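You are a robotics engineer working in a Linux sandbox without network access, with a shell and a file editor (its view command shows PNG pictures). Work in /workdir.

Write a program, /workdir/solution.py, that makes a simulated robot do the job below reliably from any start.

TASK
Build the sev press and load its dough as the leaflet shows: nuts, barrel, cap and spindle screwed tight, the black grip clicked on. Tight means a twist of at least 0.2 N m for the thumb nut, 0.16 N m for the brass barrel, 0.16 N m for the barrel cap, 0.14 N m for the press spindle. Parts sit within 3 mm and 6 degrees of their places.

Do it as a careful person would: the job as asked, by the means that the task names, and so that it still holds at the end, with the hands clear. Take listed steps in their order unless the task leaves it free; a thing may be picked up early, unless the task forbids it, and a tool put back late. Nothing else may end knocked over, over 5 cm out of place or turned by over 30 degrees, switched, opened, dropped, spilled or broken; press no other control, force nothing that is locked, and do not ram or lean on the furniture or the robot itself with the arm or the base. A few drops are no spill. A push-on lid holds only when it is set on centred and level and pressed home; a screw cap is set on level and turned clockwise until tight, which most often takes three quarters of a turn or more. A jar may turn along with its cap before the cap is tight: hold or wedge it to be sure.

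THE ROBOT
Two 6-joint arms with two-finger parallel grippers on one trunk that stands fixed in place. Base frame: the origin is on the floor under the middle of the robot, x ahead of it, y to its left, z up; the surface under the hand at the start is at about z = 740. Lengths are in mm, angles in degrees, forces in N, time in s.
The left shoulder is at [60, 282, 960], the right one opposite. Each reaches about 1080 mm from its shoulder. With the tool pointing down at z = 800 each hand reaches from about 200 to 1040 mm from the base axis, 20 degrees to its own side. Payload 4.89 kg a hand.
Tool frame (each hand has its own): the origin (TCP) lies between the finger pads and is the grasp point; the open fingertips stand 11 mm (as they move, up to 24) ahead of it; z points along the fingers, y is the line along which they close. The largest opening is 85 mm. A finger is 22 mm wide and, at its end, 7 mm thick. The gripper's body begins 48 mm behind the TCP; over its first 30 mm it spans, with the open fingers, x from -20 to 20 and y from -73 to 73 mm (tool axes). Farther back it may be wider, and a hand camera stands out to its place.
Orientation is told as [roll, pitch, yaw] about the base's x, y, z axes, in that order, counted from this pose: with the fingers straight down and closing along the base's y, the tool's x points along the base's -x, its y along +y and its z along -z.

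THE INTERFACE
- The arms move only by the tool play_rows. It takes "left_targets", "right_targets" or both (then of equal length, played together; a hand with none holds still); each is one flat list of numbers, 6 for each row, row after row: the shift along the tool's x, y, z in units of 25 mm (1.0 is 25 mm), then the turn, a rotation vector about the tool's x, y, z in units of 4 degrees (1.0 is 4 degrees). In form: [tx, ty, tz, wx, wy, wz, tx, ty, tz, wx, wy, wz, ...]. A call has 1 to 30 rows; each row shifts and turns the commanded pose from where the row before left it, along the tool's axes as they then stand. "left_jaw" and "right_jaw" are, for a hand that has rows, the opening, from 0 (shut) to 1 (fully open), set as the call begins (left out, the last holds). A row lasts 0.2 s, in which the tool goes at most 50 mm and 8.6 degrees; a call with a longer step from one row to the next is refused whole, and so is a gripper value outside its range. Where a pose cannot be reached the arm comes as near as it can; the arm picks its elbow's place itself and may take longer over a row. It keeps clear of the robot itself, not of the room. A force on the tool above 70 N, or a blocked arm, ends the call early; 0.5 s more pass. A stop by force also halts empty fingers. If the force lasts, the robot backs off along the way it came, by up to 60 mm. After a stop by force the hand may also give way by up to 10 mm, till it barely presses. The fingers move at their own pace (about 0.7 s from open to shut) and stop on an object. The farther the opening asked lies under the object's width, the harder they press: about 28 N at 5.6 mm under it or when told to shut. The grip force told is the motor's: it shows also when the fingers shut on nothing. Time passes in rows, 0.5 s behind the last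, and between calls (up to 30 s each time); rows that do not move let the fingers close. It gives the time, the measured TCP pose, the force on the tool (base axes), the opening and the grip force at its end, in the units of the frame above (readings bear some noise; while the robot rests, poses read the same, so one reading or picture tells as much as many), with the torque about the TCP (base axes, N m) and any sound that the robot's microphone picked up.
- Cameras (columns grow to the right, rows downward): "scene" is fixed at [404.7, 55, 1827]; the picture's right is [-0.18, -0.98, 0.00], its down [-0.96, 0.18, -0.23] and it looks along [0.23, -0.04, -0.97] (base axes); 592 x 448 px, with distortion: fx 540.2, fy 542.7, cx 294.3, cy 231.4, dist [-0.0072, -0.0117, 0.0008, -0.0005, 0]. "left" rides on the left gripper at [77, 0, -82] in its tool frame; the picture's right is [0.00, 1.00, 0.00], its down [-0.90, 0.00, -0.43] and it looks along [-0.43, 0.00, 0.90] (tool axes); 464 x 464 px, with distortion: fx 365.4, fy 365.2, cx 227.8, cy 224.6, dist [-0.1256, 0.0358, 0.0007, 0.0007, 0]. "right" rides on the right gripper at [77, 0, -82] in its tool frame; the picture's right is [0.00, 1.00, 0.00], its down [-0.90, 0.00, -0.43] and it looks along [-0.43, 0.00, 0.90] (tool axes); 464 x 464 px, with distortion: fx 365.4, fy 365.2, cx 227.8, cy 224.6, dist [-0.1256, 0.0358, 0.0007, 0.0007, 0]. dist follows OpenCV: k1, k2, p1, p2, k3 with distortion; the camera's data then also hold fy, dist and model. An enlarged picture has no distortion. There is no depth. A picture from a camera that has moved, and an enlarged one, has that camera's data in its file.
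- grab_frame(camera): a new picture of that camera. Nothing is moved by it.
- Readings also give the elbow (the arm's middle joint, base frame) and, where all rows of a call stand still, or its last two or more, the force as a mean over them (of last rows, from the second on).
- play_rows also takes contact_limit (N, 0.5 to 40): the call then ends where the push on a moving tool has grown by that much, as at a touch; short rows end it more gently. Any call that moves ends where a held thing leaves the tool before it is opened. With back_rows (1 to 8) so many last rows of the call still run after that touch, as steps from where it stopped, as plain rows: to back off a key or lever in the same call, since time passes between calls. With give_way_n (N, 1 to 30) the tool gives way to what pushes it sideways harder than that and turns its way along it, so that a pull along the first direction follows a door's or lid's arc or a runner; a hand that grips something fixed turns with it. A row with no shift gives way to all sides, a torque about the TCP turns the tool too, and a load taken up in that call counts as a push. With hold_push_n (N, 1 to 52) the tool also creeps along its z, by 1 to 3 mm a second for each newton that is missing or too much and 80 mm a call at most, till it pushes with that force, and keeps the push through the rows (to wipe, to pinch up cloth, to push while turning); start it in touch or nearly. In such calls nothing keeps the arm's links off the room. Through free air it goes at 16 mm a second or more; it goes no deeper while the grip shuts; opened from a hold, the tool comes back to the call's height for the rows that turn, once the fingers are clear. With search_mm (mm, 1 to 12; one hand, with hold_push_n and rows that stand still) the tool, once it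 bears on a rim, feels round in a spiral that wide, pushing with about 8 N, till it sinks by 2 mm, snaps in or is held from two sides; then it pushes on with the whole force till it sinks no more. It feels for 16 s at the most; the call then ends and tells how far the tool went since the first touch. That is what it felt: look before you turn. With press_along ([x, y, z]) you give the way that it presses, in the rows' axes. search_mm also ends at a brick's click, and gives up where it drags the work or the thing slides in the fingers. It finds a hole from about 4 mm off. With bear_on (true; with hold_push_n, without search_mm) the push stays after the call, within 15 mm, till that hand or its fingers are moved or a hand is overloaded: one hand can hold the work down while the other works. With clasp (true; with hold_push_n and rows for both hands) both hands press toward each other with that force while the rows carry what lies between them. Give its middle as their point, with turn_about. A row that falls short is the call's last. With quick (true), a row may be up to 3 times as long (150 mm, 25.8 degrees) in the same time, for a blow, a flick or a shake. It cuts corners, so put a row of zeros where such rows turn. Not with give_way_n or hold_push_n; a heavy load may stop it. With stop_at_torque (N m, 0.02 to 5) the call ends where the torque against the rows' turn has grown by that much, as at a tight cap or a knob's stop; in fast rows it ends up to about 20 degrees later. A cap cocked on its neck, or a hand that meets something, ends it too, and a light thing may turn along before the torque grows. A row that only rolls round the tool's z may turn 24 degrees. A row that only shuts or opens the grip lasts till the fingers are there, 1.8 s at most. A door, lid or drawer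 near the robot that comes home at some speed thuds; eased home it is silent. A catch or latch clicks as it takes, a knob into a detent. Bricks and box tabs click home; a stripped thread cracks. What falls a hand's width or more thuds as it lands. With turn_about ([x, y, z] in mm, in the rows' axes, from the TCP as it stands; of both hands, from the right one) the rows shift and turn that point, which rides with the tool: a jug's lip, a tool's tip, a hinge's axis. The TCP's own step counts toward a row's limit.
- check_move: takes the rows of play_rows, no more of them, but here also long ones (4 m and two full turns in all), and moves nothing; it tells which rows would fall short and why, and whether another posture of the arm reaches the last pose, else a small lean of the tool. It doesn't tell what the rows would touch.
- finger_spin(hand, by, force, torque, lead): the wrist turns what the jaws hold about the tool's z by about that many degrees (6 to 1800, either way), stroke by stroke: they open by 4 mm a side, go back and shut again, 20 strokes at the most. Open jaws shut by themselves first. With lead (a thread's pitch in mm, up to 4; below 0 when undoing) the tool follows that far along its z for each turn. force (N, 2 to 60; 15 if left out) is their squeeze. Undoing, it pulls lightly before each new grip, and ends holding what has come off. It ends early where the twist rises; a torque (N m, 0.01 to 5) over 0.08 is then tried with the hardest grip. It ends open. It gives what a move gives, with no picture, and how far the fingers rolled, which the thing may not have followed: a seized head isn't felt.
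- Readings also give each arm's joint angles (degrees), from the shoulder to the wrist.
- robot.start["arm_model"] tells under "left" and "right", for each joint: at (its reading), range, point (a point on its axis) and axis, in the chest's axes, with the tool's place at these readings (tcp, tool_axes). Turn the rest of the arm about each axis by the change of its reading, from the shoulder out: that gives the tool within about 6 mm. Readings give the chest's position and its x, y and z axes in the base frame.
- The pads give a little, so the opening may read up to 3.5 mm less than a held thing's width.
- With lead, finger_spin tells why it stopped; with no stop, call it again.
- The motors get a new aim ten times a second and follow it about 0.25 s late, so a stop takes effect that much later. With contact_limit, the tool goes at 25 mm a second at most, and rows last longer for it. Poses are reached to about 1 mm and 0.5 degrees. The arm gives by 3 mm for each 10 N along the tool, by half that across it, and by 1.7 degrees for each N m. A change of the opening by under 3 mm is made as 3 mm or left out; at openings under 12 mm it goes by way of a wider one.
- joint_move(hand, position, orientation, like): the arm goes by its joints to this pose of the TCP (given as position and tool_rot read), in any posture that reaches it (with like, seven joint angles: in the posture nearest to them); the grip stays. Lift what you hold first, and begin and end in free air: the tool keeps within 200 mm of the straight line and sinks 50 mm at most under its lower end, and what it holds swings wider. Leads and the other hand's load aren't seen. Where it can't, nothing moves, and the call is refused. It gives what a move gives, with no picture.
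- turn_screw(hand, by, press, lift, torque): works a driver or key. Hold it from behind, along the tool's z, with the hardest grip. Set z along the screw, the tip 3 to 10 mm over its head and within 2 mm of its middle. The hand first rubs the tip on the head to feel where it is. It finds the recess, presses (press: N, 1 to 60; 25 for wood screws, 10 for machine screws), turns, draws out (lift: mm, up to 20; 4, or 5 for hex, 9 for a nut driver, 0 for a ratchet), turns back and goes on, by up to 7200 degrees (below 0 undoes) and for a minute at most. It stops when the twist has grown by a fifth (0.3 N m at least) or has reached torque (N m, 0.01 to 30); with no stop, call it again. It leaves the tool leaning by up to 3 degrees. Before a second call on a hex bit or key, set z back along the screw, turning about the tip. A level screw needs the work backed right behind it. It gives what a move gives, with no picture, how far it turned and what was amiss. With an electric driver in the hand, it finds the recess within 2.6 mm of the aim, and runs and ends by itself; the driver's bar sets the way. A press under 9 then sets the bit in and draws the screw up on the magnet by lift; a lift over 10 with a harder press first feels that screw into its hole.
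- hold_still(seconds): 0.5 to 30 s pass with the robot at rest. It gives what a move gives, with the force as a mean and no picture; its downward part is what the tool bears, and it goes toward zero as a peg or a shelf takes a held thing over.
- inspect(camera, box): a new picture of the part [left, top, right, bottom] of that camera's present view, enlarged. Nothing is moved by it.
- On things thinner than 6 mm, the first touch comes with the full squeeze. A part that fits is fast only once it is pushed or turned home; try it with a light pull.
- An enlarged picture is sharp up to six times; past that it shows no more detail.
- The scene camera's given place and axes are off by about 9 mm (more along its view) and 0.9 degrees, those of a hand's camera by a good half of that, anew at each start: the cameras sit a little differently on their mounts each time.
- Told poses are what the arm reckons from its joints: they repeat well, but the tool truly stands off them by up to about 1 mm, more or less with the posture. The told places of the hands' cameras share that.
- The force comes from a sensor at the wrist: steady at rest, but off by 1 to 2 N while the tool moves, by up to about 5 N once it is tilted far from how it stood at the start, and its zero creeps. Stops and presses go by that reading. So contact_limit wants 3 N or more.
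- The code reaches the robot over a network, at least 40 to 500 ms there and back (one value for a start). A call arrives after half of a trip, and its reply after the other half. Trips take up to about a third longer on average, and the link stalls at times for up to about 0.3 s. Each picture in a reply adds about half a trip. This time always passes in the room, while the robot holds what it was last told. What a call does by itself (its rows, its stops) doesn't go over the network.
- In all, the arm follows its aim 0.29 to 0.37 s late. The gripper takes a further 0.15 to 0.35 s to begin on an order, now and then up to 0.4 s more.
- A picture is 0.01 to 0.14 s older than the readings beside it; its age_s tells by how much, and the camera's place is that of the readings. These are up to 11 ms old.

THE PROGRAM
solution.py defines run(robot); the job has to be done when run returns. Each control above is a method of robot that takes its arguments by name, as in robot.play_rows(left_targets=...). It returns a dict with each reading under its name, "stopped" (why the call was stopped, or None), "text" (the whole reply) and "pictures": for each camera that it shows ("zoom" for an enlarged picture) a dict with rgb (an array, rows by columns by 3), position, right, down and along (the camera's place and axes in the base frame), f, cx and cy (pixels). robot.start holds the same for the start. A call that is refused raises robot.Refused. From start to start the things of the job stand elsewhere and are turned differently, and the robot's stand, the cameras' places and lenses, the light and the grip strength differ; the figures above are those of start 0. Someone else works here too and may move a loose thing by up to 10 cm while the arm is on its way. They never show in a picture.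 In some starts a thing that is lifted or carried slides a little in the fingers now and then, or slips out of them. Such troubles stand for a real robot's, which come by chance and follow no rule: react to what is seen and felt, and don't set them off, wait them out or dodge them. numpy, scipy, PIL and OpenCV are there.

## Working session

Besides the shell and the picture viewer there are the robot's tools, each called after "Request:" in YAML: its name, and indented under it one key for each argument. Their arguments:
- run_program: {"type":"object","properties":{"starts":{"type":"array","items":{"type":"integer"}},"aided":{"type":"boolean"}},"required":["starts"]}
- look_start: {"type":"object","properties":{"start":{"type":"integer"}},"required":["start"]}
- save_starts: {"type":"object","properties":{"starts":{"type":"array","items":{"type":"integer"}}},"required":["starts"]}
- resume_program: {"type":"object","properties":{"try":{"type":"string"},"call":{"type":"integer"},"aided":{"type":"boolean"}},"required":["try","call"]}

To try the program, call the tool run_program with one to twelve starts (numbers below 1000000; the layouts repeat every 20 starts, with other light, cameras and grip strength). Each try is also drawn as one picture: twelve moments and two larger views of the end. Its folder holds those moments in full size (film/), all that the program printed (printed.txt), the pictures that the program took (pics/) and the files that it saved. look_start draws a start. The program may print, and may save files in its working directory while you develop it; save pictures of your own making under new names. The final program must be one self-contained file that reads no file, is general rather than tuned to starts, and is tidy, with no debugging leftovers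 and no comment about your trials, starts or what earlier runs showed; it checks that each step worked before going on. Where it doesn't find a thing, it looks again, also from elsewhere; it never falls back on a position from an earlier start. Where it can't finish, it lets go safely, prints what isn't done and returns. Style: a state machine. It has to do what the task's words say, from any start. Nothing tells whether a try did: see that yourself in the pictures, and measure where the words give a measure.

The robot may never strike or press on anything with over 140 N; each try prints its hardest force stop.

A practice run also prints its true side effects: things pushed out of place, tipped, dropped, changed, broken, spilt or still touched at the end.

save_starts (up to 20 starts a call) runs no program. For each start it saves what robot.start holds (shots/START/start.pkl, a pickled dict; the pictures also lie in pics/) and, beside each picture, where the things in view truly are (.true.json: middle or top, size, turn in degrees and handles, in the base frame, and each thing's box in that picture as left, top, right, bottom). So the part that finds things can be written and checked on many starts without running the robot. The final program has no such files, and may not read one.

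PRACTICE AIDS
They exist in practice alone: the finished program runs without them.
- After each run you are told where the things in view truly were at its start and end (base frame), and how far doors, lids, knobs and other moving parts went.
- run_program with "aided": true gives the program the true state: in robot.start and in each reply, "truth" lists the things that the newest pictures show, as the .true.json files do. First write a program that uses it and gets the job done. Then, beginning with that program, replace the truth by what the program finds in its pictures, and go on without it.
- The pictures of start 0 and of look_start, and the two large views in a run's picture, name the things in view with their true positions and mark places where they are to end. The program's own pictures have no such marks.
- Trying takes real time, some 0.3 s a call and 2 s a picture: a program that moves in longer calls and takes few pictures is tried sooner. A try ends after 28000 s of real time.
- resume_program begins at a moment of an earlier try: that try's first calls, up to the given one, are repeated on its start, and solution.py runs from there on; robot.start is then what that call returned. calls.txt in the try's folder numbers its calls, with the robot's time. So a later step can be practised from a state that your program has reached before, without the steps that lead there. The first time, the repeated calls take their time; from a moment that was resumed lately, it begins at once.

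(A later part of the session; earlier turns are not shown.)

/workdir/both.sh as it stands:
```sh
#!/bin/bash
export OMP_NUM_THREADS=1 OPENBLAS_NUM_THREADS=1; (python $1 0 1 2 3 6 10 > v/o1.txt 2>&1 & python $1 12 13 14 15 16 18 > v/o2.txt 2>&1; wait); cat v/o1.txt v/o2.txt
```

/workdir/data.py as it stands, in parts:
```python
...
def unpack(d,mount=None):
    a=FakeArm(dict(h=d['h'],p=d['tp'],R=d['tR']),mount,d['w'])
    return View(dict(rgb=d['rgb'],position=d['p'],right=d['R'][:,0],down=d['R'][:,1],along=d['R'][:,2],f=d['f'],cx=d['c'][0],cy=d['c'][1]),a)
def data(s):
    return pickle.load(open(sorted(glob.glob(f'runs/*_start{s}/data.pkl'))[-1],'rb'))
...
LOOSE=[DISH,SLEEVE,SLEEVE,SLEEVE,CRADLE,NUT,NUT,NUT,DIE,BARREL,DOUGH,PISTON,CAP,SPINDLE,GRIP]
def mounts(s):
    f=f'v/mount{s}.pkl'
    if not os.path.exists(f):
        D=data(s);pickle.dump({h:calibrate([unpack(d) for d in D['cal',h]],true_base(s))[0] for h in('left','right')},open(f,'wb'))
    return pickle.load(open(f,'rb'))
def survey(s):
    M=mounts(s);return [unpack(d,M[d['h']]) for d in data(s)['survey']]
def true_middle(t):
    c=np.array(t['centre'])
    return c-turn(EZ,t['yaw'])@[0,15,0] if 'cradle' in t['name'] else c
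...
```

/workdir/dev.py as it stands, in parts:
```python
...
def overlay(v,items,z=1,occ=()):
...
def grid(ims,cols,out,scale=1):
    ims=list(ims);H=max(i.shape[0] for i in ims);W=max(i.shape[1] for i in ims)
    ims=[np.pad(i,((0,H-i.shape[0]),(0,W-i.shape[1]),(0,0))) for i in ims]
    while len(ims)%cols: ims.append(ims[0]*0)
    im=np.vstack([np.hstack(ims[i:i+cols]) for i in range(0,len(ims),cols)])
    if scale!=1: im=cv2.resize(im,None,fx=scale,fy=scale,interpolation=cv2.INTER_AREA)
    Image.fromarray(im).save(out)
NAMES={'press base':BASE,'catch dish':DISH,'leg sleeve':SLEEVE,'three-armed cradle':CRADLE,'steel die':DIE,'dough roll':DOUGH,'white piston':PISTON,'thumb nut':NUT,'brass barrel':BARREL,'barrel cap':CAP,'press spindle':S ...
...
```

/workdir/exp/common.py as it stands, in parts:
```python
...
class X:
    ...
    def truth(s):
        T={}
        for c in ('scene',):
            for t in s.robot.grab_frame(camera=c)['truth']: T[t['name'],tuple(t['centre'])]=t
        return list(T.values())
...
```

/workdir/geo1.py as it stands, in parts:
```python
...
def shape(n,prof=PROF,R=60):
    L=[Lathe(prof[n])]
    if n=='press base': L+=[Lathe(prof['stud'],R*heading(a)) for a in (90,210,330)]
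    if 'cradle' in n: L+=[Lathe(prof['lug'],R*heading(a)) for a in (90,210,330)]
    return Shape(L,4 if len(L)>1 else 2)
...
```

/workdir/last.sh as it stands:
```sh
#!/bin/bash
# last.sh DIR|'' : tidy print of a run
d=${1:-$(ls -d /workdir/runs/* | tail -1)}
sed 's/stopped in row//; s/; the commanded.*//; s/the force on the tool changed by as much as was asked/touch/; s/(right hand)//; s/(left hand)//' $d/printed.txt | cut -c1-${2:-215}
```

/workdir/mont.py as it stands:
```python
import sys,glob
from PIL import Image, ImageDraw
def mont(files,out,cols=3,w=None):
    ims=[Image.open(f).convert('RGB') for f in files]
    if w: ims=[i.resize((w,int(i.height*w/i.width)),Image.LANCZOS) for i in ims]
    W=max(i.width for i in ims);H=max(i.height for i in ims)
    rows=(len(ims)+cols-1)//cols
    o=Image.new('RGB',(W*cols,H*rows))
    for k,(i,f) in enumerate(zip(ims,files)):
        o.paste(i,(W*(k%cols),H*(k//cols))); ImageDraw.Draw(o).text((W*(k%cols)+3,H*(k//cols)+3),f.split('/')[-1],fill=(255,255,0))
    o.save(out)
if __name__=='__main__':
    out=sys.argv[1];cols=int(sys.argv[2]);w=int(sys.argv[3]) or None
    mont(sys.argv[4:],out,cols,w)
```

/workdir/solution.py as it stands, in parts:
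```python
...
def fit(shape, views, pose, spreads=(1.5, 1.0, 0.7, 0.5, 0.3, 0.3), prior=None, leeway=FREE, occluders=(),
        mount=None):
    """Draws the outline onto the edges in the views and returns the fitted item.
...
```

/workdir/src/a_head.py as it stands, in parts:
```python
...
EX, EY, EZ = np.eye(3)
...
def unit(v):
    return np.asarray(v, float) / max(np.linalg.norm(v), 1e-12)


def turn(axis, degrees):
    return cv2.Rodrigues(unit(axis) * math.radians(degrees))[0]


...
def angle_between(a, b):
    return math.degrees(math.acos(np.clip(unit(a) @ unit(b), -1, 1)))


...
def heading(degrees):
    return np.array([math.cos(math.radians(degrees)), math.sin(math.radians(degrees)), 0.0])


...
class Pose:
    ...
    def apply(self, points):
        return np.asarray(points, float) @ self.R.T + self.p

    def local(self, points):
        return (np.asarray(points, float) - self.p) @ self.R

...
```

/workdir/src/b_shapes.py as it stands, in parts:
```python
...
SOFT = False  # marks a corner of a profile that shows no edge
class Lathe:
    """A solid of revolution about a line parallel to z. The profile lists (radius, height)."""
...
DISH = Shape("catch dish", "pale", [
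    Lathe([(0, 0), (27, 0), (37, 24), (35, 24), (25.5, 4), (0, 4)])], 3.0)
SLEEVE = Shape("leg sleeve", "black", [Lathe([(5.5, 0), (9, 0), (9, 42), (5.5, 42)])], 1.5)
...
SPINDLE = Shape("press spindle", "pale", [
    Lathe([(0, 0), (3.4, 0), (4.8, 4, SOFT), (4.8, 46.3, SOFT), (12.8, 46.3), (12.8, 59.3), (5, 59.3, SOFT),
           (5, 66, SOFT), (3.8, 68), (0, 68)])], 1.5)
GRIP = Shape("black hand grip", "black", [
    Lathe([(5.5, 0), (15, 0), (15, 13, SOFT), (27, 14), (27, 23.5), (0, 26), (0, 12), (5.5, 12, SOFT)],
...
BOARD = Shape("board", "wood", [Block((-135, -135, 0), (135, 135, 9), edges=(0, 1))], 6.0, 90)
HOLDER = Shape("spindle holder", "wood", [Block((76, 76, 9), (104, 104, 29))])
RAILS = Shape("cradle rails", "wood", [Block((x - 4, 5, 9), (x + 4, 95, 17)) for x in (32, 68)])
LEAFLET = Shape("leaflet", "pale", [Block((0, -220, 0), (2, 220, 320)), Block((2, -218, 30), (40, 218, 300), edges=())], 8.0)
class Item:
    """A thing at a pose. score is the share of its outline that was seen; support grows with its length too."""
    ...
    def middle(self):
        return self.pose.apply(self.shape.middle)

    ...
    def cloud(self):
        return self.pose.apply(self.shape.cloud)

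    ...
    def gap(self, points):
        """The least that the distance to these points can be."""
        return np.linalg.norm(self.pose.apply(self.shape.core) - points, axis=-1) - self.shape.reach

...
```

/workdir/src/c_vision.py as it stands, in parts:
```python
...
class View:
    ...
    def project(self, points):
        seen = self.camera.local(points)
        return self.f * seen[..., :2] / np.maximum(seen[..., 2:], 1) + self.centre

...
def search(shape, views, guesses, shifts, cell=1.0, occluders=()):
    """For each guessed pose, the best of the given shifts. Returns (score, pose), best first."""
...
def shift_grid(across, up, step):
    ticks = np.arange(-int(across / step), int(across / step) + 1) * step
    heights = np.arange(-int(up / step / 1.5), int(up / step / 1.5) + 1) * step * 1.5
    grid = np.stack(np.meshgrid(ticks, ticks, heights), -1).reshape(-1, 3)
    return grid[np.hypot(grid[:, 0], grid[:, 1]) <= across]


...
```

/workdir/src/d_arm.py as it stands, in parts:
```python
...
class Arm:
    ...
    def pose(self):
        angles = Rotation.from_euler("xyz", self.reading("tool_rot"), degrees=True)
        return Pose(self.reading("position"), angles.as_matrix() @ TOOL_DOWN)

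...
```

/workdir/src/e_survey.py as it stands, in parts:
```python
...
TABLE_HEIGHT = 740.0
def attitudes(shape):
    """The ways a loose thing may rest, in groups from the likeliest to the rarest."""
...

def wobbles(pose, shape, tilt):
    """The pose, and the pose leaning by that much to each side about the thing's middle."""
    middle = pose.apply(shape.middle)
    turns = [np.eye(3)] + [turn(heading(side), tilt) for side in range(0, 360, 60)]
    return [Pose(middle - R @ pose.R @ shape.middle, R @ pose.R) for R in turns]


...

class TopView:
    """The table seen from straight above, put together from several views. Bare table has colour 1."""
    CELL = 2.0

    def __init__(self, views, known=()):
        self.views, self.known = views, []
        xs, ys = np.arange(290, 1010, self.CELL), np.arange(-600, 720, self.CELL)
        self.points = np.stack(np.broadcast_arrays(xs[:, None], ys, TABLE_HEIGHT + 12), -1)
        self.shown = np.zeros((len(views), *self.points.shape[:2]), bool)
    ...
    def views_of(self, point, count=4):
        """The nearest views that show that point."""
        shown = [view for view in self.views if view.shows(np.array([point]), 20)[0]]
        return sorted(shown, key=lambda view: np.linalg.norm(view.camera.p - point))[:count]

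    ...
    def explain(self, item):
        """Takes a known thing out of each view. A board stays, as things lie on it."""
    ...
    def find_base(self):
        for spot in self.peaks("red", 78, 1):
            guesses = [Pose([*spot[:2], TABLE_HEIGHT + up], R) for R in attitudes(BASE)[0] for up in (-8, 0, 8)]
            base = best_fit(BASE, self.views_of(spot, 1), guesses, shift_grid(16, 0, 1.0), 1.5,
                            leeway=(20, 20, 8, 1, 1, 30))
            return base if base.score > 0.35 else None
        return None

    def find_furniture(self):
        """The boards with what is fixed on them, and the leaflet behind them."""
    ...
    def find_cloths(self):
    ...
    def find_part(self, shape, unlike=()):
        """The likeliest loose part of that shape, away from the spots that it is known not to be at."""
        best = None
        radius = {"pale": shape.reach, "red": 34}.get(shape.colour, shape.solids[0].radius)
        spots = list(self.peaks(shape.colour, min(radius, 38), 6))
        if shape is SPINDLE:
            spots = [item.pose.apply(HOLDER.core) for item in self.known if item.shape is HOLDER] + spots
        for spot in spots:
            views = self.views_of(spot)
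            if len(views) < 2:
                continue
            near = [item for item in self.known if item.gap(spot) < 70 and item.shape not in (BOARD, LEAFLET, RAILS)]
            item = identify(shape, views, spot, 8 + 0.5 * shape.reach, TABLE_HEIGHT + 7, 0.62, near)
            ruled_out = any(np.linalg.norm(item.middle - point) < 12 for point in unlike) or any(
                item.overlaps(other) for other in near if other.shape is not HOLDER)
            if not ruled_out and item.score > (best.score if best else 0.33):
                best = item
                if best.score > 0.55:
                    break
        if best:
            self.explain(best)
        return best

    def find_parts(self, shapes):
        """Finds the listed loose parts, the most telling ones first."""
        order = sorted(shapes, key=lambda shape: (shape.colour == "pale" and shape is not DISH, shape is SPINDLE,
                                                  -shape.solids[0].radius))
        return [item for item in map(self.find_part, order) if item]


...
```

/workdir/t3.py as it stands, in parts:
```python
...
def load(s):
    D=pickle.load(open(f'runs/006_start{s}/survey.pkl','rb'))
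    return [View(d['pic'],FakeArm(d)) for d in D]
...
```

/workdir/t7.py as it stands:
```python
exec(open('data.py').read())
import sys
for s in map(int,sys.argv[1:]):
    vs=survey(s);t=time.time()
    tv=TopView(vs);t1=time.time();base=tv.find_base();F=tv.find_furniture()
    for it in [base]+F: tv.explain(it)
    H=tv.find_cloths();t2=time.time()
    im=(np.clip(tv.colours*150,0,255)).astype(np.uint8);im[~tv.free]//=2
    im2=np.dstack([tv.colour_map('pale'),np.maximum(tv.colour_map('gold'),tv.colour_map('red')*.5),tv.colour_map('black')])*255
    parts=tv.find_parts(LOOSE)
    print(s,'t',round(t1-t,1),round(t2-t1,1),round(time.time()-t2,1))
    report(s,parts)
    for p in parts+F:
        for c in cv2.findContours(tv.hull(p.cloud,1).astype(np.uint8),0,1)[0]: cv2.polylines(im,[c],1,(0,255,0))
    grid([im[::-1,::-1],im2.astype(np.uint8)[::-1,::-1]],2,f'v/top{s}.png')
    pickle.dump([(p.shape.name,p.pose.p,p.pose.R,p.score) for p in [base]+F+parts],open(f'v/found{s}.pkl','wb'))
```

```bash
cd /workdir && python - <<'E'
s=open('src/e_survey.py').read()
s=s.replace("""        order = sorted(shapes, key=lambda shape: (shape.colour == "pale" and shape is not DISH, shape is SPINDLE,
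                                                  -shape.solids[0].radius))
""","""        order = sorted(shapes, key=lambda shape: (shape.colour == "pale", -shape.solids[0].radius))
""")
open('src/e_survey.py','w').write(s)
E
./both.sh t7.py; python mont.py v/a.png 1 0 v/top0.png v/top18.png
```

```text
0 t 2.4 1.2 30.4
    dish 63 sleeve 59 sleeve 56[e36 t0/0] sleeve 56 cradle 64 die 71 roll 69 piston 74 nut 74 nut 72 nut 45[e2 t169/90] barrel 77 cap 77 press spindle MISSING grip 69
1 t 1.8 1.0 31.1
    dish 66 sleeve 60 sleeve 61 sleeve 64 cradle 68 die 58 roll 54 piston 80 nut 42[e5 t11/90] nut 72 nut 73 barrel 56 cap 60 spindle 49 grip 66
2 t 1.8 0.9 17.9
    dish 65 sleeve 55 sleeve 52 sleeve 58 cradle 60 die 58 roll 65 piston 78 nut 68 nut 71 nut 70 barrel 69 cap 66 spindle 72 grip 73[e4 t13/0]
3 t 2.3 0.9 24.0
    dish 71 sleeve 60 sleeve 56 sleeve 62 cradle 65 die 60 roll 65 piston 76 nut 73 nut 76 nut 77 barrel 68 cap 67 spindle 49 grip 69
6 t 1.7 0.9 18.7
    dish 68 sleeve 75[e2 t81/90] sleeve 61 sleeve 62 cradle 67 die 66 roll 64 piston 83 nut 71 nut 75 nut 75 barrel 75 cap 70 spindle 57 grip 69[e1 t10/0]
10 t 1.7 0.9 21.3
    dish 66 sleeve 61 sleeve 63 sleeve 63 cradle 63 die 68 roll 72 piston 71 nut 73 nut 72 nut 73 barrel 76 cap 71 spindle 49 grip 69
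12 t 2.5 1.2 13.4
    dish 72 sleeve 68 sleeve 70 sleeve 68 cradle 70 die 66 roll 64 piston 74 nut 77 nut 76 nut 76 barrel 70 cap 71 spindle 71 grip 71
13 t 1.9 1.0 26.4
    dish 67 sleeve 53 sleeve 59 sleeve 65 cradle 67 die 72 roll 67 piston 77 nut 77 nut 75 nut 74 barrel 76 cap 77 spindle 48 grip 63[e5 t10/29]
14 t 1.7 0.9 31.0
    dish 68 sleeve 60 sleeve 60 sleeve 57 cradle 65 die 56 roll 54 piston 63 nut 74 nut 73 nut 69 barrel 64 cap 74 spindle 49 black hand grip MISSING
15 t 1.7 0.9 19.3
    dish 68 sleeve 63 sleeve 62 sleeve 65 cradle 64 die 64 roll 65 piston 74 nut 72 nut 73 nut 77[e3 t4/180] barrel 74 cap 73 spindle 48 grip 71
16 t 1.6 0.9 22.4
    dish 73 sleeve 76[e2 t81/90] sleeve 54 sleeve 70 cradle 72 die 68 roll 62 piston 81 nut 77 nut 77 nut 62[e5 t4/45] barrel 77 cap 69 spindle 45 grip 71
18 t 1.7 1.0 29.9
    dish 60 sleeve 55 sleeve 56 sleeve 58 cradle 68 die 65 roll 73 piston 74 nut 72 nut 69 nut 76 barrel 69 cap 76 spindle 54 grip 71
```

```bash
cd /workdir && cat > t13.py <<'E'
exec(open('data.py').read())
s=0
vs=survey(s);tv=TopView(vs);base=tv.find_base();F=tv.find_furniture()
for it in [base]+F: tv.explain(it)
tv.find_cloths()
_id=identify
def identify(shape,views,spot,*a,**k):
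    it=_id(shape,views,spot,*a,**k)
    if shape in(SLEEVE,SPINDLE): print(shape.name,spot.round(),len(views),it.middle.round(),round(it.pose.tilt),round(it.score,2),round(it.support))
    return it
parts=tv.find_parts(LOOSE)
print([(t['name'],t['centre']) for t in truth(s) if 'sleeve' in t['name'] or 'spindle' in t['name']])
ims=[]
for c in ([645,316,765],[842,-136,760]):
    for v in tv.views_of(np.array(c,float)):
        u=v.project(np.array(c,float)).astype(int);im=overlay(v,parts,3);im=np.pad(im,((150,150),(150,150),(0,0)))
        ims.append(im[u[1]*3:u[1]*3+300,u[0]*3:u[0]*3+300])
grid(ims,4,'v/a.png')
E
python t13.py
```

```text
leg sleeve [674. 210. 752.] 4 [673. 208. 770.] 1 0.59 147
leg sleeve [630. 316. 752.] 4 [629. 315. 770.] 179 0.53 126
leg sleeve [666. 320. 752.] 4 [665. 319. 770.] 0 0.56 147
leg sleeve [630. 316. 752.] 4 [629. 315. 770.] 179 0.53 126
leg sleeve [722. 264. 752.] 4 [745. 274. 775.] 154 0.32 30
leg sleeve [ 834. -112.  752.] 4 [ 830. -119.  763.] 93 0.6 169
press spindle [ 820. -144.  759.] 4 [ 841. -135.  761.] 79 0.62 147
press spindle [630. 314. 752.] 4 [617. 323. 769.] 95 0.26 -16
press spindle [840. 164. 752.] 4 [854. 168. 751.] 70 0.29 6
press spindle [ 848. -102.  752.] 4 [ 837. -124.  754.] 95 0.54 90
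press spindle [ 610. -352.  752.] 3 [ 623. -356.  763.] 84 0.23 -6
press spindle [594. 160. 752.] 4 [607. 175. 772.] 89 0.26 -49
press spindle [604. -98. 752.] 4 [ 599. -123.  751.] 93 0.26 -25
[('leg sleeve', [673.0, 207.0, 770.0]), ('leg sleeve', [630.0, 314.0, 770.0]), ('leg sleeve', [666.0, 318.0, 770.0]), ('press spindle', [842.0, -136.0, 760.0])]
```

```bash
cd /workdir && python - <<'E'
s=open('src/e_survey.py').read()
s=s.replace("""        best = None
        radius = {"pale\"""","""        best, merit = None, 0.3
        radius = {"pale\"""")
s=s.replace("        for spot in spots:\n            views = self.views_of(spot)\n            if len(views) < 2:","        for rank, spot in enumerate(spots):\n            views = self.views_of(spot)\n            if len(views) < 2:")
s=s.replace("""            if not ruled_out and item.score > (best.score if best else 0.33):
                best = item
                if best.score > 0.55:
                    break
""","""            if not ruled_out and item.score - 0.025 * rank > merit:
                best, merit = item, item.score - 0.025 * rank
                if best.score > 0.5:
                    break
""")
open('src/e_survey.py','w').write(s)
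E
cat >> data.py <<'E'
SHAPES={s.name:s for s in list(NAMES.values())+[BOARD,HOLDER,RAILS,LEAFLET]}
def found(s): return [Item(SHAPES[n],Pose(p,R),sc) for n,p,R,sc in pickle.load(open(f'v/found{s}.pkl','rb'))]
E
cat > t14.py <<'E'
exec(open('data.py').read())
import sys
for s in map(int,sys.argv[1:]):
    M=mounts(s);out=[];K=found(s);ims=[]
    for t,L in data(s)['close']:
        vs=[unpack(d,M[d['h']]) for d in L];sh=NAMES[t['name']];c=true_middle(t);t0=time.time()
        near=[i for i in K if i.shape not in(BOARD,LEAFLET,RAILS) and i.gap(c)<70 and np.linalg.norm(i.middle-c)>20]
        it=identify(sh,vs,c+[3,-4,0],12,747,0.72,near)
        lo,hi=it.cloud[:,2].min(),it.cloud[:,2].max()
        out.append(f"{sh.name.split()[-1]} {it.score*100:.0f} e{np.linalg.norm(it.middle-c):.1f} t{it.pose.tilt:.0f}/{t['tilt']} {time.time()-t0:.0f}s")
        ims+=[cv2.resize(overlay(v,[it],1,near),(300,300),interpolation=cv2.INTER_AREA) for v in vs]
    print(s,' | '.join(out));grid(ims,len(ims),f'v/close{s}.png')
E
./both.sh t14.py
```

```text
0 cradle 72 e3.4 t10/10 1s | nut 81 e1.5 t1/0 0s | nut 75 e1.9 t90/90 1s | die 77 e1.4 t0/0 0s | spindle 56 e1.6 t79/79 1s
1 nut 46 e0.7 t161/90 1s | die 77 e0.9 t0/0 0s | barrel 48 e2.7 t18/16 2s | spindle 49 e1.1 t79/80 1s
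2 cradle 67 e1.2 t9/9 1s | nut 82 e0.7 t0/0 0s | die 73 e1.4 t162/20 0s | spindle 69 e0.8 t0/0 1s
3 cradle 71 e2.5 t7/7 1s | nut 80 e0.5 t0/0 0s | die 76 e1.3 t20/20 1s | spindle 41 e1.2 t77/80 1s
6 sleeve 76 e1.2 t90/90 1s | nut 80 e0.7 t0/0 1s | die 79 e0.7 t0/0 0s | spindle 60 e1.2 t79/79 1s
10 cradle 69 e1.9 t8/7 1s | nut 79 e1.0 t1/0 0s | die 79 e1.2 t0/0 0s | roll 82 e1.5 t90/90 1s | piston 79 e1.5 t161/19 0s | spindle 52 e2.6 t79/79 1s
12 cradle 74 e1.6 t7/7 1s | nut 82 e1.0 t1/0 0s | die 77 e0.8 t19/19 1s | spindle 67 e0.7 t0/0 1s
13 cradle 32 e6.3 t10/7 1s | nut 83 e0.7 t0/0 0s | die 83 e1.3 t0/0 0s | spindle 55 e2.9 t77/80 1s | grip 42 e3.7 t10/29 0s
14 cradle 64 e2.7 t7/7 1s | nut 82 e0.8 t0/0 0s | die 73 e0.7 t18/18 1s | piston 75 e1.2 t24/24 1s | barrel 45 e1.8 t12/14 2s | spindle 52 e1.0 t94/94 0s
15 cradle 73 e1.4 t7/7 1s | nut 80 e0.8 t0/0 0s | nut 76 e0.7 t180/180 0s | die 80 e1.5 t0/0 0s | spindle 51 e3.1 t68/69 0s
16 sleeve 81 e1.5 t90/90 1s | cradle 74 e2.9 t8/8 1s | nut 82 e1.2 t0/0 0s | nut 81 e1.9 t46/45 1s | die 79 e1.7 t0/0 0s | spindle 60 e3.0 t93/92 1s
18 cradle 52 e1.2 t7/5 1s | nut 81 e0.6 t0/0 0s | die 81 e0.2 t21/22 1s | barrel 49 e0.9 t13/15 2s | spindle 59 e2.0 t92/92 1s
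```

```bash
cd /workdir && python mont.py v/a.png 1 1500 v/close1.png v/close13.png v/close18.png v/close3.png && python - <<'E'
from PIL import Image
import numpy as np
ims=[np.array(Image.open(f'/workdir/v/close{s}.png')) for s in (1,13,18,3)]
t=lambda k,i:ims[k][:,300*i:300*i+300]
rows=[[t(0,0),t(0,1),t(0,4),t(0,5),t(0,6)],[t(1,0),t(1,1),t(1,8),t(1,9),t(0,7)],[t(2,0),t(2,1),t(2,6),t(3,6),t(3,7)]]
Image.fromarray(np.vstack([np.hstack(r) for r in rows])).save('/workdir/v/a.png')
E
```

```text
(no output)
```

View /workdir/v/a.png

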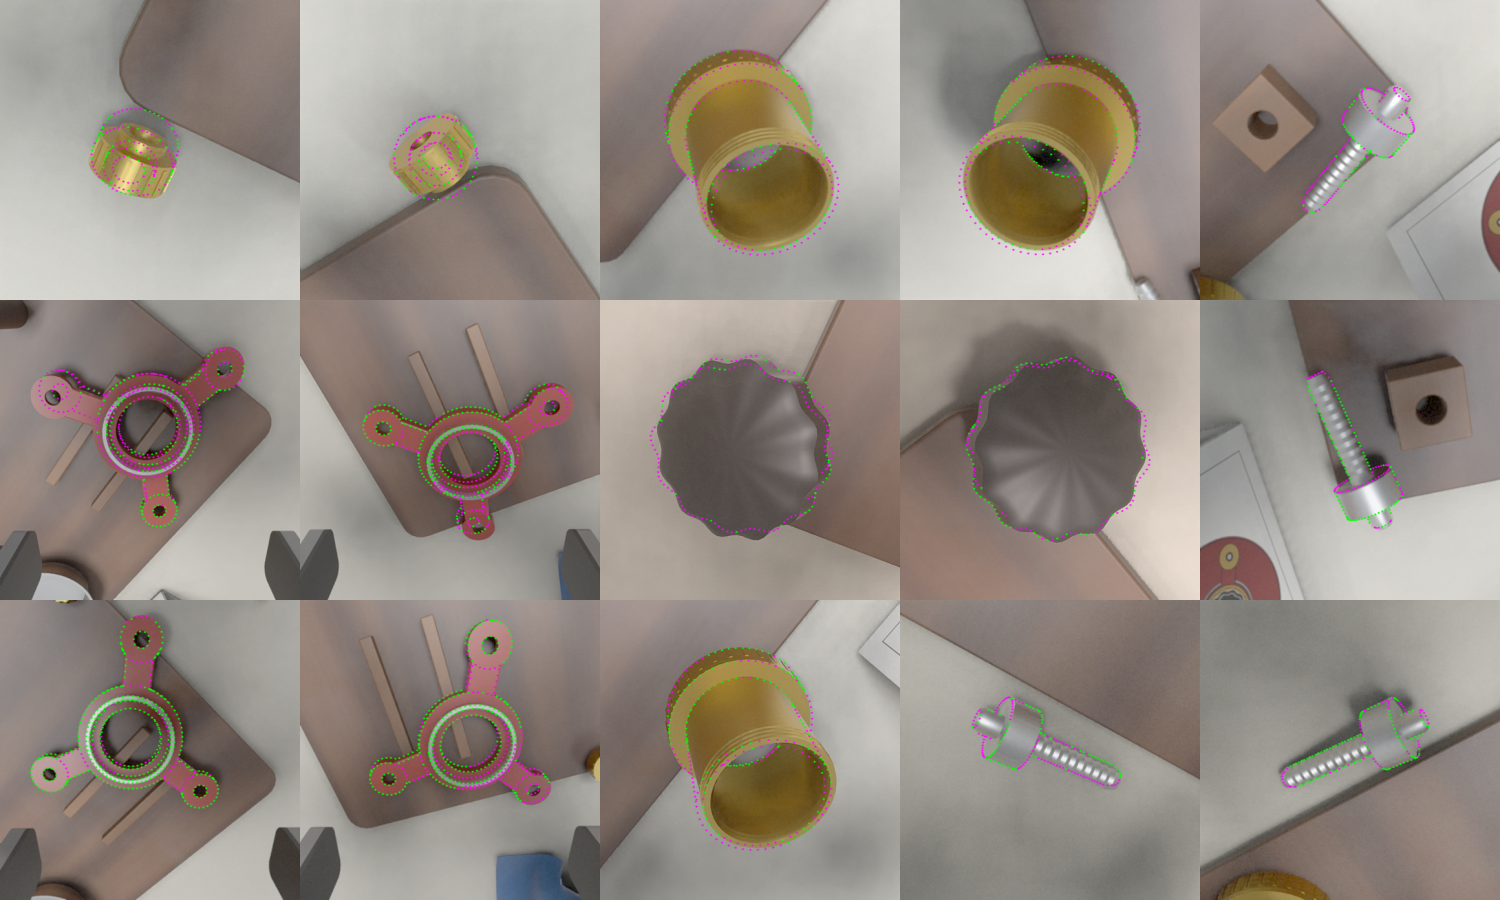

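```bash
cd /workdir && python - <<'E'
s=open('src/e_survey.py').read()
old=s[s.index("def wobbles("):s.index("class TopView:")]
new='''def wobbles(pose, shape, tilt, first=0):
    """The pose leaning by that much to each side about the thing's middle."""
    middle = pose.apply(shape.middle)
    turns = [turn(heading(first + side), tilt) for side in range(0, 360, 60)]
    return [Pose(middle - R @ pose.R @ shape.middle, R @ pose.R) for R in turns]


def polish(item, views, convincing, occluders=(), cell=1.0):
    """Fits again from poses round the item's, for as long as that gives a better fit."""
    shape, tilts = item.shape, [4, 9, 16]
    for attempt in range(7):
        if item.score > convincing or not tilts:
            break
        tilt = tilts.pop(0)
        guesses = wobbles(item.pose, shape, tilt, 23 * attempt)
        starts = search(shape, views, guesses, shift_grid(5, 6, cell), cell, occluders)[:4]
        rival = max((fit(shape, views, pose, occluders=occluders) for _, pose in starts), key=lambda i: i.support)
        if rival.support > item.support + 3 and rival.lowest > TABLE_HEIGHT - 6:
            item, tilts = rival, [4, 9, 16]
    return item


def identify(shape, views, spot, radius, floor, convincing, occluders=(), starts=3, cell=1.3):
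    """The pose of a thing that rests near the spot, its lowest point near the floor's height."""
    best = Item(shape, Pose(spot), 0.0, -np.inf)
    for group in attitudes(shape):
        guesses = []
        for R in group:
            middle = R @ shape.middle
            guesses.append(Pose([spot[0] - middle[0], spot[1] - middle[1], floor - (shape.cloud @ R[2]).min()], R))
        found = search(shape, views, guesses, shift_grid(radius, 9, cell), cell, occluders)[:starts]
        guesses = [guess for _, pose in found[:3] for guess in wobbles(pose, shape, 9)]
        for _, start in found + search(shape, views, guesses, shift_grid(6, 6, cell), cell, occluders)[:starts]:
            item = fit(shape, views, start, (2, 1.5, 1, 0.7, 0.5, 0.3), occluders=occluders)
            if item.support > best.support and item.lowest > TABLE_HEIGHT - 6:
                best = item
        if best.score > convincing:
            break
    return best


'''
s=s.replace(old,new)
open('src/e_survey.py','w').write(s)
s=open('t14.py').read()
s=s.replace("it=identify(sh,vs,c+[3,-4,0],12,747,0.72,near)","it=polish(identify(sh,vs,c+[3,-4,0],12,747,0.75,near,8),vs,.75,near);R.append((sh.name,it.pose.p,it.pose.R,it.score,L,M))")
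s=s.replace("ims=[]","ims=[];R=[]").replace("    print(s,","    pickle.dump(R,open(f'v/fits{s}.pkl','wb'))\n    print(s,")
open('t14.py','w').write(s)
E
./both.sh t14.py | sed 's/| nut 8[0-9] e[0-9.]* t[01]\/0 .s//; s/| die [78][0-9] e[0-9.]* t0\/0 .s//'
```

```text
0 cradle 72 e3.4 t10/10 4s  | nut 75 e1.9 t90/90 1s  | spindle 58 e1.6 t79/79 1s
1 nut 79 e0.9 t90/90 1s  | barrel 80 e1.3 t16/16 4s | spindle 49 e1.1 t79/80 2s
2 cradle 67 e1.2 t9/9 3s  | die 75 e1.4 t19/20 1s | spindle 69 e0.9 t1/0 1s
3 cradle 71 e2.5 t7/7 2s  | die 76 e1.3 t20/20 1s | spindle 53 e1.8 t79/80 1s
6 sleeve 76 e1.2 t90/90 1s   | spindle 60 e1.2 t79/79 1s
10 cradle 69 e1.9 t8/7 3s | nut 79 e1.0 t1/0 0s  | roll 82 e1.5 t90/90 1s | piston 79 e1.5 t161/19 0s | spindle 52 e2.6 t79/79 1s
12 cradle 74 e1.6 t7/7 3s  | die 77 e0.8 t19/19 1s | spindle 67 e0.7 t0/0 1s
13 cradle 51 e0.9 t7/7 4s   | spindle 55 e2.7 t79/80 1s | grip 77 e1.4 t29/29 1s
14 cradle 71 e2.6 t7/7 3s  | die 73 e0.7 t18/18 2s | piston 75 e1.2 t24/24 1s | barrel 58 e1.2 t15/14 3s | spindle 52 e1.0 t94/94 1s
15 cradle 73 e1.4 t7/7 3s  | nut 76 e0.7 t180/180 0s  | spindle 51 e3.1 t68/69 1s
16 sleeve 81 e1.5 t90/90 1s | cradle 74 e2.9 t8/8 2s  | nut 82 e1.9 t46/45 1s  | spindle 60 e3.0 t93/92 1s
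18 cradle 70 e0.1 t5/5 3s  | die 81 e0.2 t21/22 1s | barrel 84 e0.8 t15/15 4s | spindle 60 e2.3 t92/92 1s
```

```bash
cd /workdir && cat > t15.py <<'E'
exec(open('data.py').read())
ims=[]
for s in (14,16,18,6):
    for n,p,R,sc,L,M in pickle.load(open(f'v/fits{s}.pkl','rb')):
        if n!='press spindle': continue
        for d in L:
            v=unpack(d,M[d['h']]);P=Pose(p,R)
            e=P.local(v.camera.p);side=unit(np.cross(EZ,e))
            z,r=np.meshgrid(np.arange(-3,72,.1),np.arange(-16,16,.1))
            uv=v.project(P.apply(z[...,None]*EZ+r[...,None]*side)).astype(np.float32)
            im=cv2.remap((np.sqrt(v.rgb/255.)*255).astype(np.uint8),uv,None,cv2.INTER_CUBIC)
            for sg in(1,-1): cv2.polylines(im,[np.array([((b+3)*10,(16+sg*a)*10) for a,b in SPINDLE.solids[0].profile]).astype(np.int32)],0,(255,0,0))
            cv2.putText(im,str(round(angle_between(e-[0,0,50],EZ))),(2,12),0,.5,(0,0,255))
            ims.append(im)
grid(ims,2,'v/a.png')
E
python t15.py
```

```text
(no output)
```

View /workdir/v/a.png

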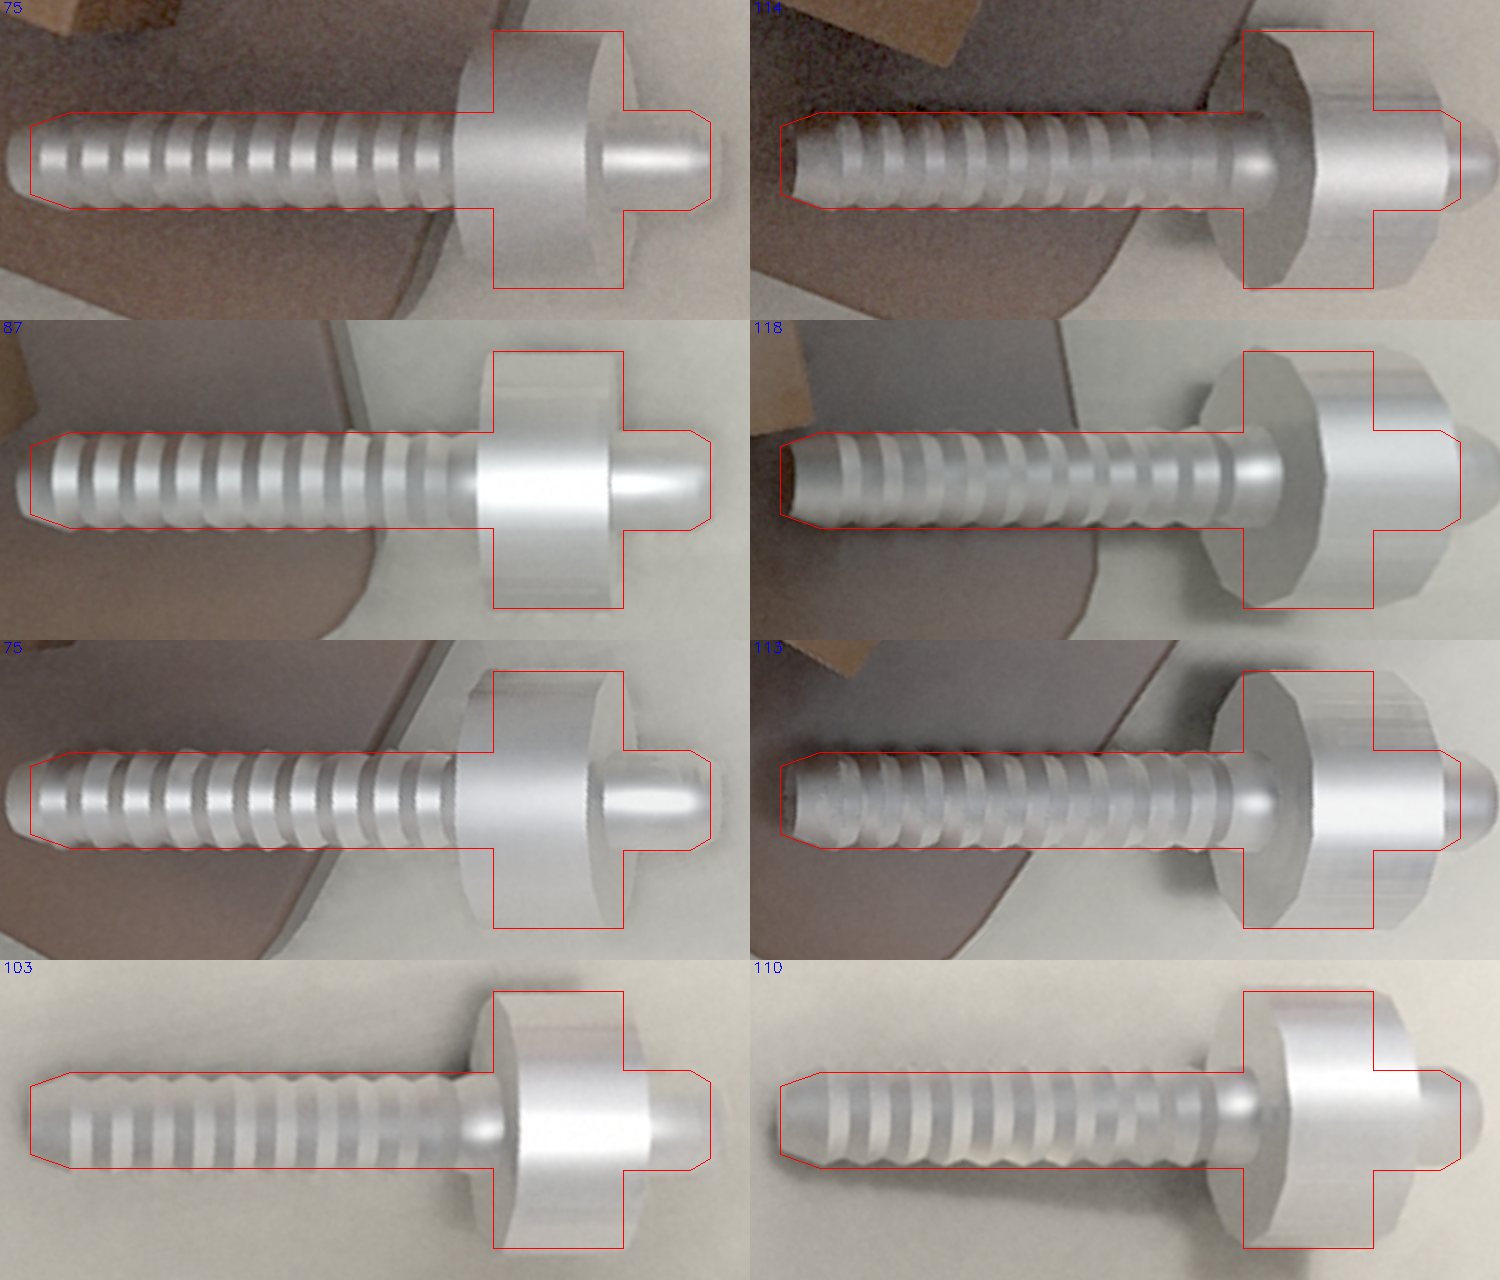

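```bash
cd /workdir && python - <<'E'
s=open('src/b_shapes.py').read()
old=s[s.index("    Lathe([(0, 0), (3.4, 0)"):s.index("GRIP = Shape")]
s=s.replace(old,"""    Lathe([(0, -2.2), (3.2, -2.2), (4.7, 2, SOFT), (4.7, 45, SOFT), (12.8, 45), (12.8, 58), (5, 58, SOFT),
           (5, 66.3, SOFT), (3.7, 68), (0, 68)])], 1.5)
""")
open('src/b_shapes.py','w').write(s)
E
./both.sh t14.py | grep -o "spindle[^|]*" | tr '\n' ';'
cat > t16.py <<'E'
exec(open('data.py').read())
ims=[]
for s,names in ((13,['cradle']),(14,['brass barrel']),(13,['black hand grip']),(16,['leg sleeve'])):
    for n,p,R,sc,L,M in pickle.load(open(f'v/fits{s}.pkl','rb')):
        if n in names:
            ims+=[overlay(unpack(d,M[d['h']]),[Item(SHAPES[n],Pose(p,R))],1.5) for d in L[:2 if n in('cradle',) else 1]]
grid(ims[:4],2,'v/a.png')
E
python t16.py
```

```text
spindle 59 e3.0 t78/79 2s;spindle 51 e2.6 t79/80 2s;spindle 72 e0.9 t0/0 1s;spindle 54 e0.9 t80/80 1s;spindle 60 e2.5 t80/79 2s;spindle 58 e2.0 t79/79 1s;spindle 71 e1.0 t0/0 1s;spindle 64 e2.9 t79/80 1s ;spindle 52 e1.8 t95/94 1s;spindle 61 e2.2 t68/69 2s;spindle 63 e3.1 t94/92 1s;spindle 58 e2.4 t93/92 2s;
```

View /workdir/v/a.png

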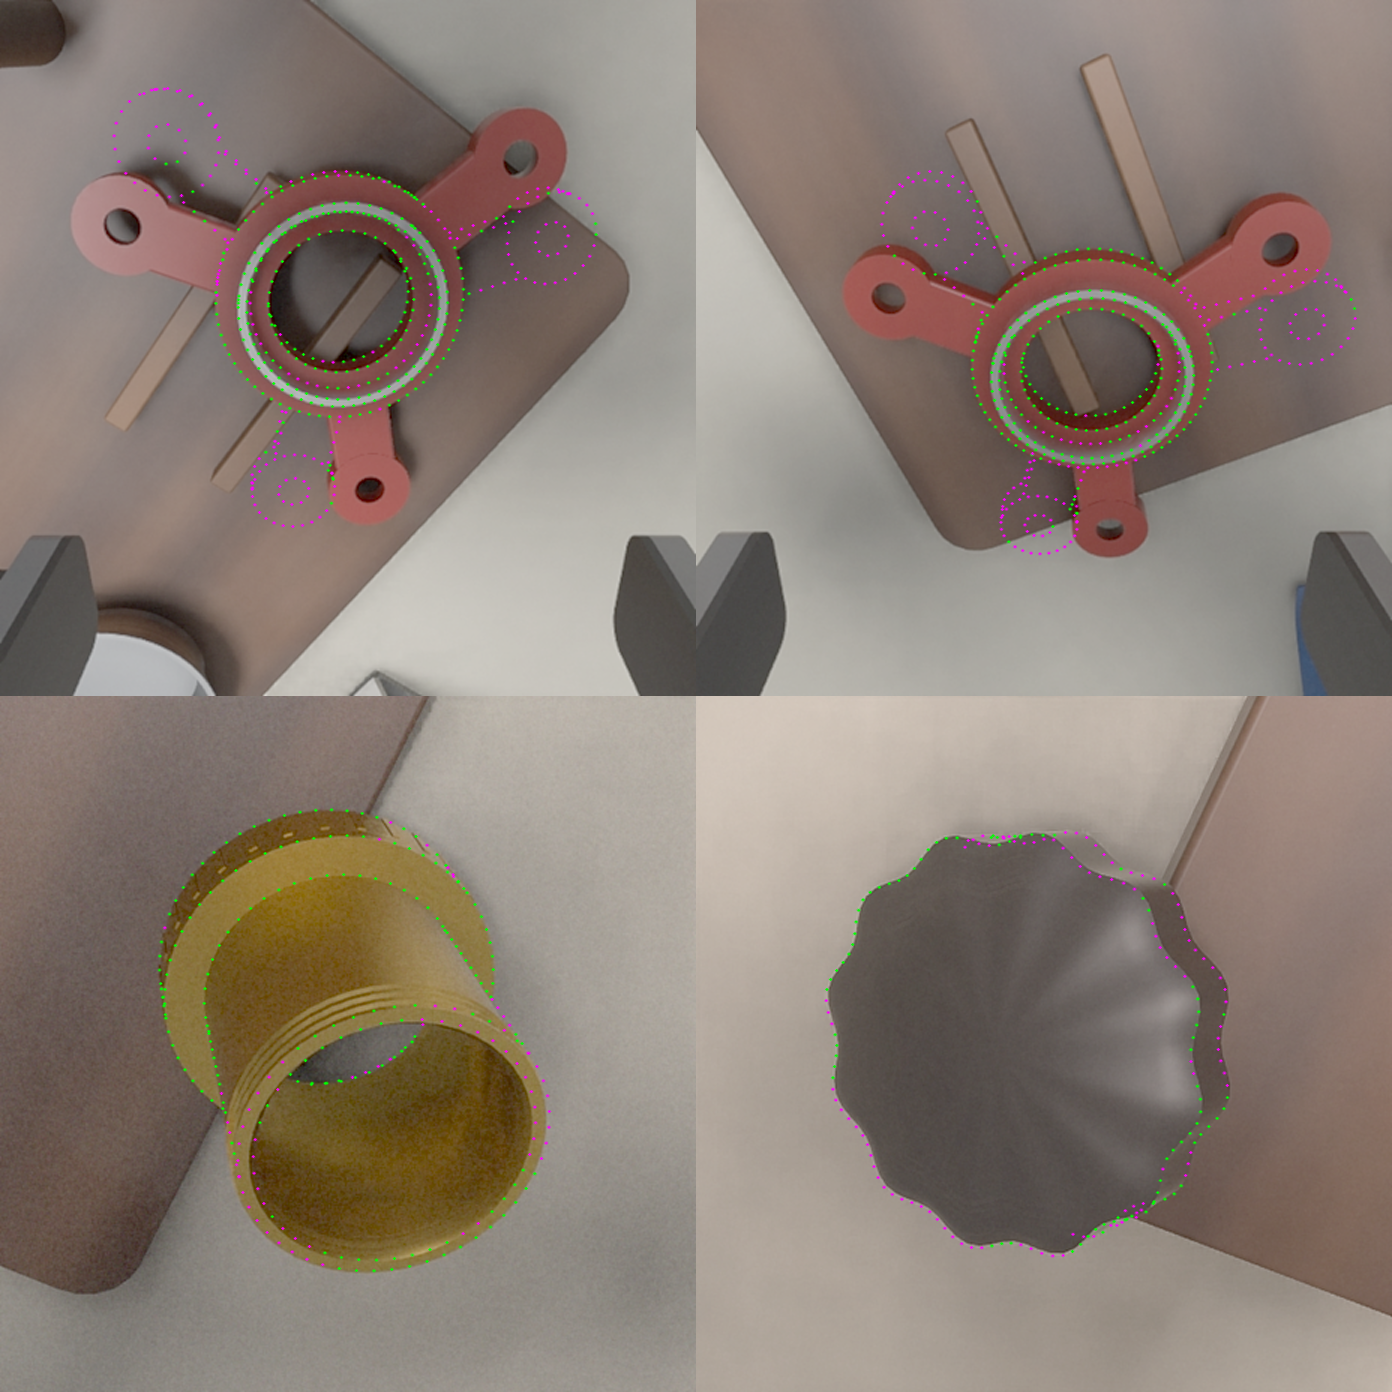

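```bash
cd /workdir && python - <<'E'
s=open('src/e_survey.py').read()
s=s.replace("""        guesses = wobbles(item.pose, shape, tilt, 23 * attempt)
        starts = search(shape, views, guesses, shift_grid(5, 6, cell), cell, occluders)[:4]
        rival = max((fit(shape, views, pose, occluders=occluders) for _, pose in starts), key=lambda i: i.support)
""","""        guesses = wobbles(item.pose, shape, tilt, 23 * attempt)
        guesses += [item.pose @ Pose(R=turn(EZ, yaw)) for yaw in range(4, shape.period, 4)]
        starts = search(shape, views, guesses, shift_grid(5, 6, cell), cell, occluders)[:4]
        rivals = [fit(shape, views, pose, occluders=occluders) for _, pose in starts]
        rivals.append(fit(shape, views, item.pose, (tilt / 4, tilt / 5, 1, 0.7, 0.5, 0.3, 0.3), occluders=occluders))
        rival = max(rivals, key=lambda rival: rival.support)
""")
open('src/e_survey.py','w').write(s)
E
./both.sh t14.py | grep -o "\(cradle\|barrel\|grip\)[^|]*" | tr '\n' ';'; echo
ls -d runs/011* runs/010*; ./last.sh runs/011_start4 200 | grep -v "^nut \|^barrel " | head -24; grep -n -i "cradle" exp/e1.py exp/e2.py | head; grep -h -i "click" runs/010*/printed.txt | cut -c1-330 | head -5
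```

```text
cradle 72 e3.4 t10/10 3s ;barrel 80 e1.3 t16/16 3s ;cradle 67 e1.2 t9/9 5s ;cradle 71 e2.5 t7/7 3s ;cradle 69 e1.9 t8/7 4s ;cradle 74 e1.6 t7/7 4s ;cradle 72 e0.8 t7/7 4s ;grip 77 e1.4 t29/29 1s;cradle 71 e2.6 t7/7 4s ;barrel 78 e1.3 t14/14 3s ;cradle 73 e1.4 t7/7 4s ;cradle 74 e2.9 t8/8 4s ;cradle 70 e0.1 t5/5 4s ;barrel 84 e0.8 t15/15 3s ;
runs/010_start4
runs/011_start4
gripped: t150.1 p[522.6, 305.5, 777.5] r[0.0, 0.0, 0.3] F[-0.1, 0.1, -0.5] T[0.0, -0.01, 0.02] w25.7 g22.7 stop=None 
above: t160.4 p[699.6, 69.9, 840.2] r[0.0, 0.0, 146.5] F[0.1, -0.5, -0.4] T[0.07, 0.01, 0.03] w25.7 g22.8 stop=None 
search: t180.0 p[699.0, 69.7, 834.9] r[0.0, 0.4, 145.7] F[-10.4, 4.8, 6.0] T[0.13, 0.15, 0.02] w23.5 g18.5 stop=None 
, 112.8, 96.7, 90.0, -28.7]
right_elbow: [-39.8, -357.0, 1367.9]
left joints allow a turn about the tool's z of: [330.0, -10.0]
the left tool went since the first touch: [-0.7, 0.0, -1.7]
chest position: [-0.4, 0.1, 960.2]
chest axes: [[1.0, 0.0, 0.0004], [0.0, 1.0, -0.0001], [-0.0004, 0.0001, 1.0]]
pull: t181.4 p[699.0, 69.7, 834.9] r[0.0, 0.3, 145.6] F[-0.4, 0.1, -0.5] T[0.04, 0.05, 0.02] w23.5 g18.7 stop= 3 : touch
down again: t182.4 p[699.0, 69.7, 834.9] r[0.0, 0.3, 145.6] F[-0.4, 0.2, 1.5] T[0.0, 0.01, 0.01] w23.5 g18.7 stop=None 
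roll: t186.6 p[699.0, 69.6, 833.3] r[0.3, 0.1, 176.8] F[0.1, -0.1, 2.7] T[0.02, 0.02, 0.05] w23.5 g25.0 stop=None 
pull: t188.7 p[699.0, 69.6, 833.3] r[0.3, 0.1, 176.6] F[-0.4, -0.2, -1.1] T[0.06, 0.03, 0.01] w23.5 g25.0 stop= 6 : touch
   TRUE thumb nut [545.0, 228.0, 756.0] 3.0 0 [749.0, 764.0]
   TRUE thumb nut [700.0, 69.0, 813.0] 64.0 0 [806.0, 821.0]
   TRUE thumb nut [517.0, 399.0, 756.0] 11.0 0 [749.0, 764.0]
gripped: t205.1 p[544.6, 227.8, 776.9] r[0.0, 0.3, 0.0] F[-0.5, -0.1, -0.5] T[0.01, -0.07, 0.04] w25.7 g20.0 stop=None 
above: t215.5 p[622.1, 141.5, 841.2] r[-0.2, -0.1, 150.6] F[0.0, -0.5, -0.5] T[0.06, 0.02, 0.01] w25.7 g20.4 stop=None 
pull: t220.0 p[621.9, 141.3, 839.1] r[-0.3, -0.1, 150.6] F[0.3, -0.6, -1.4] T[0.07, 0.05, 0.02] w25.7 g20.5 stop=None 
down again: t221.9 p[622.0, 141.8, 836.0] r[0.2, 0.1, 150.7] F[-0.3, 0.2, 1.4] T[0.12, 0.02, 0.03] w25.7 g20.3 stop=None 
start: t270.3 p[622.5, 141.8, 828.6] r[0.1, -0.1, 151.9] F[-0.2, -0.2, 0.5] T[0.13, 0.0, 0.0] w24.7 g25.5 stop=None 
rest: t311.0 p[622.2, 141.9, 828.3] r[-0.1, 0.0, 16.1] F[-0.4, -0.6, 0.0] T[0.07, 0.07, 0.0] w24.7 g25.2 stop=None 
   TRUE thumb nut [623.0, 142.0, 809.0] 120.0 0 [802.0, 817.0]
   TRUE thumb nut [699.0, 71.0, 813.0] 65.0 0 [806.0, 821.0]
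exp/e1.py:19:    c=get('cradle')[0];C=np.array(c['centre'])-turn(EZ,c['yaw'])@[0,15,0]
exp/e1.py:24:    L.move(L.pose.moved([0,0,-24]),shift=2,contact_limit=4);x.say(L,'cradle down')
exp/e2.py:25:    R.set_jaws(62);x.over(R,[500,-250],0,z=960);x.show('brass');x.show('base');x.show('cradle');x.show('die')
```

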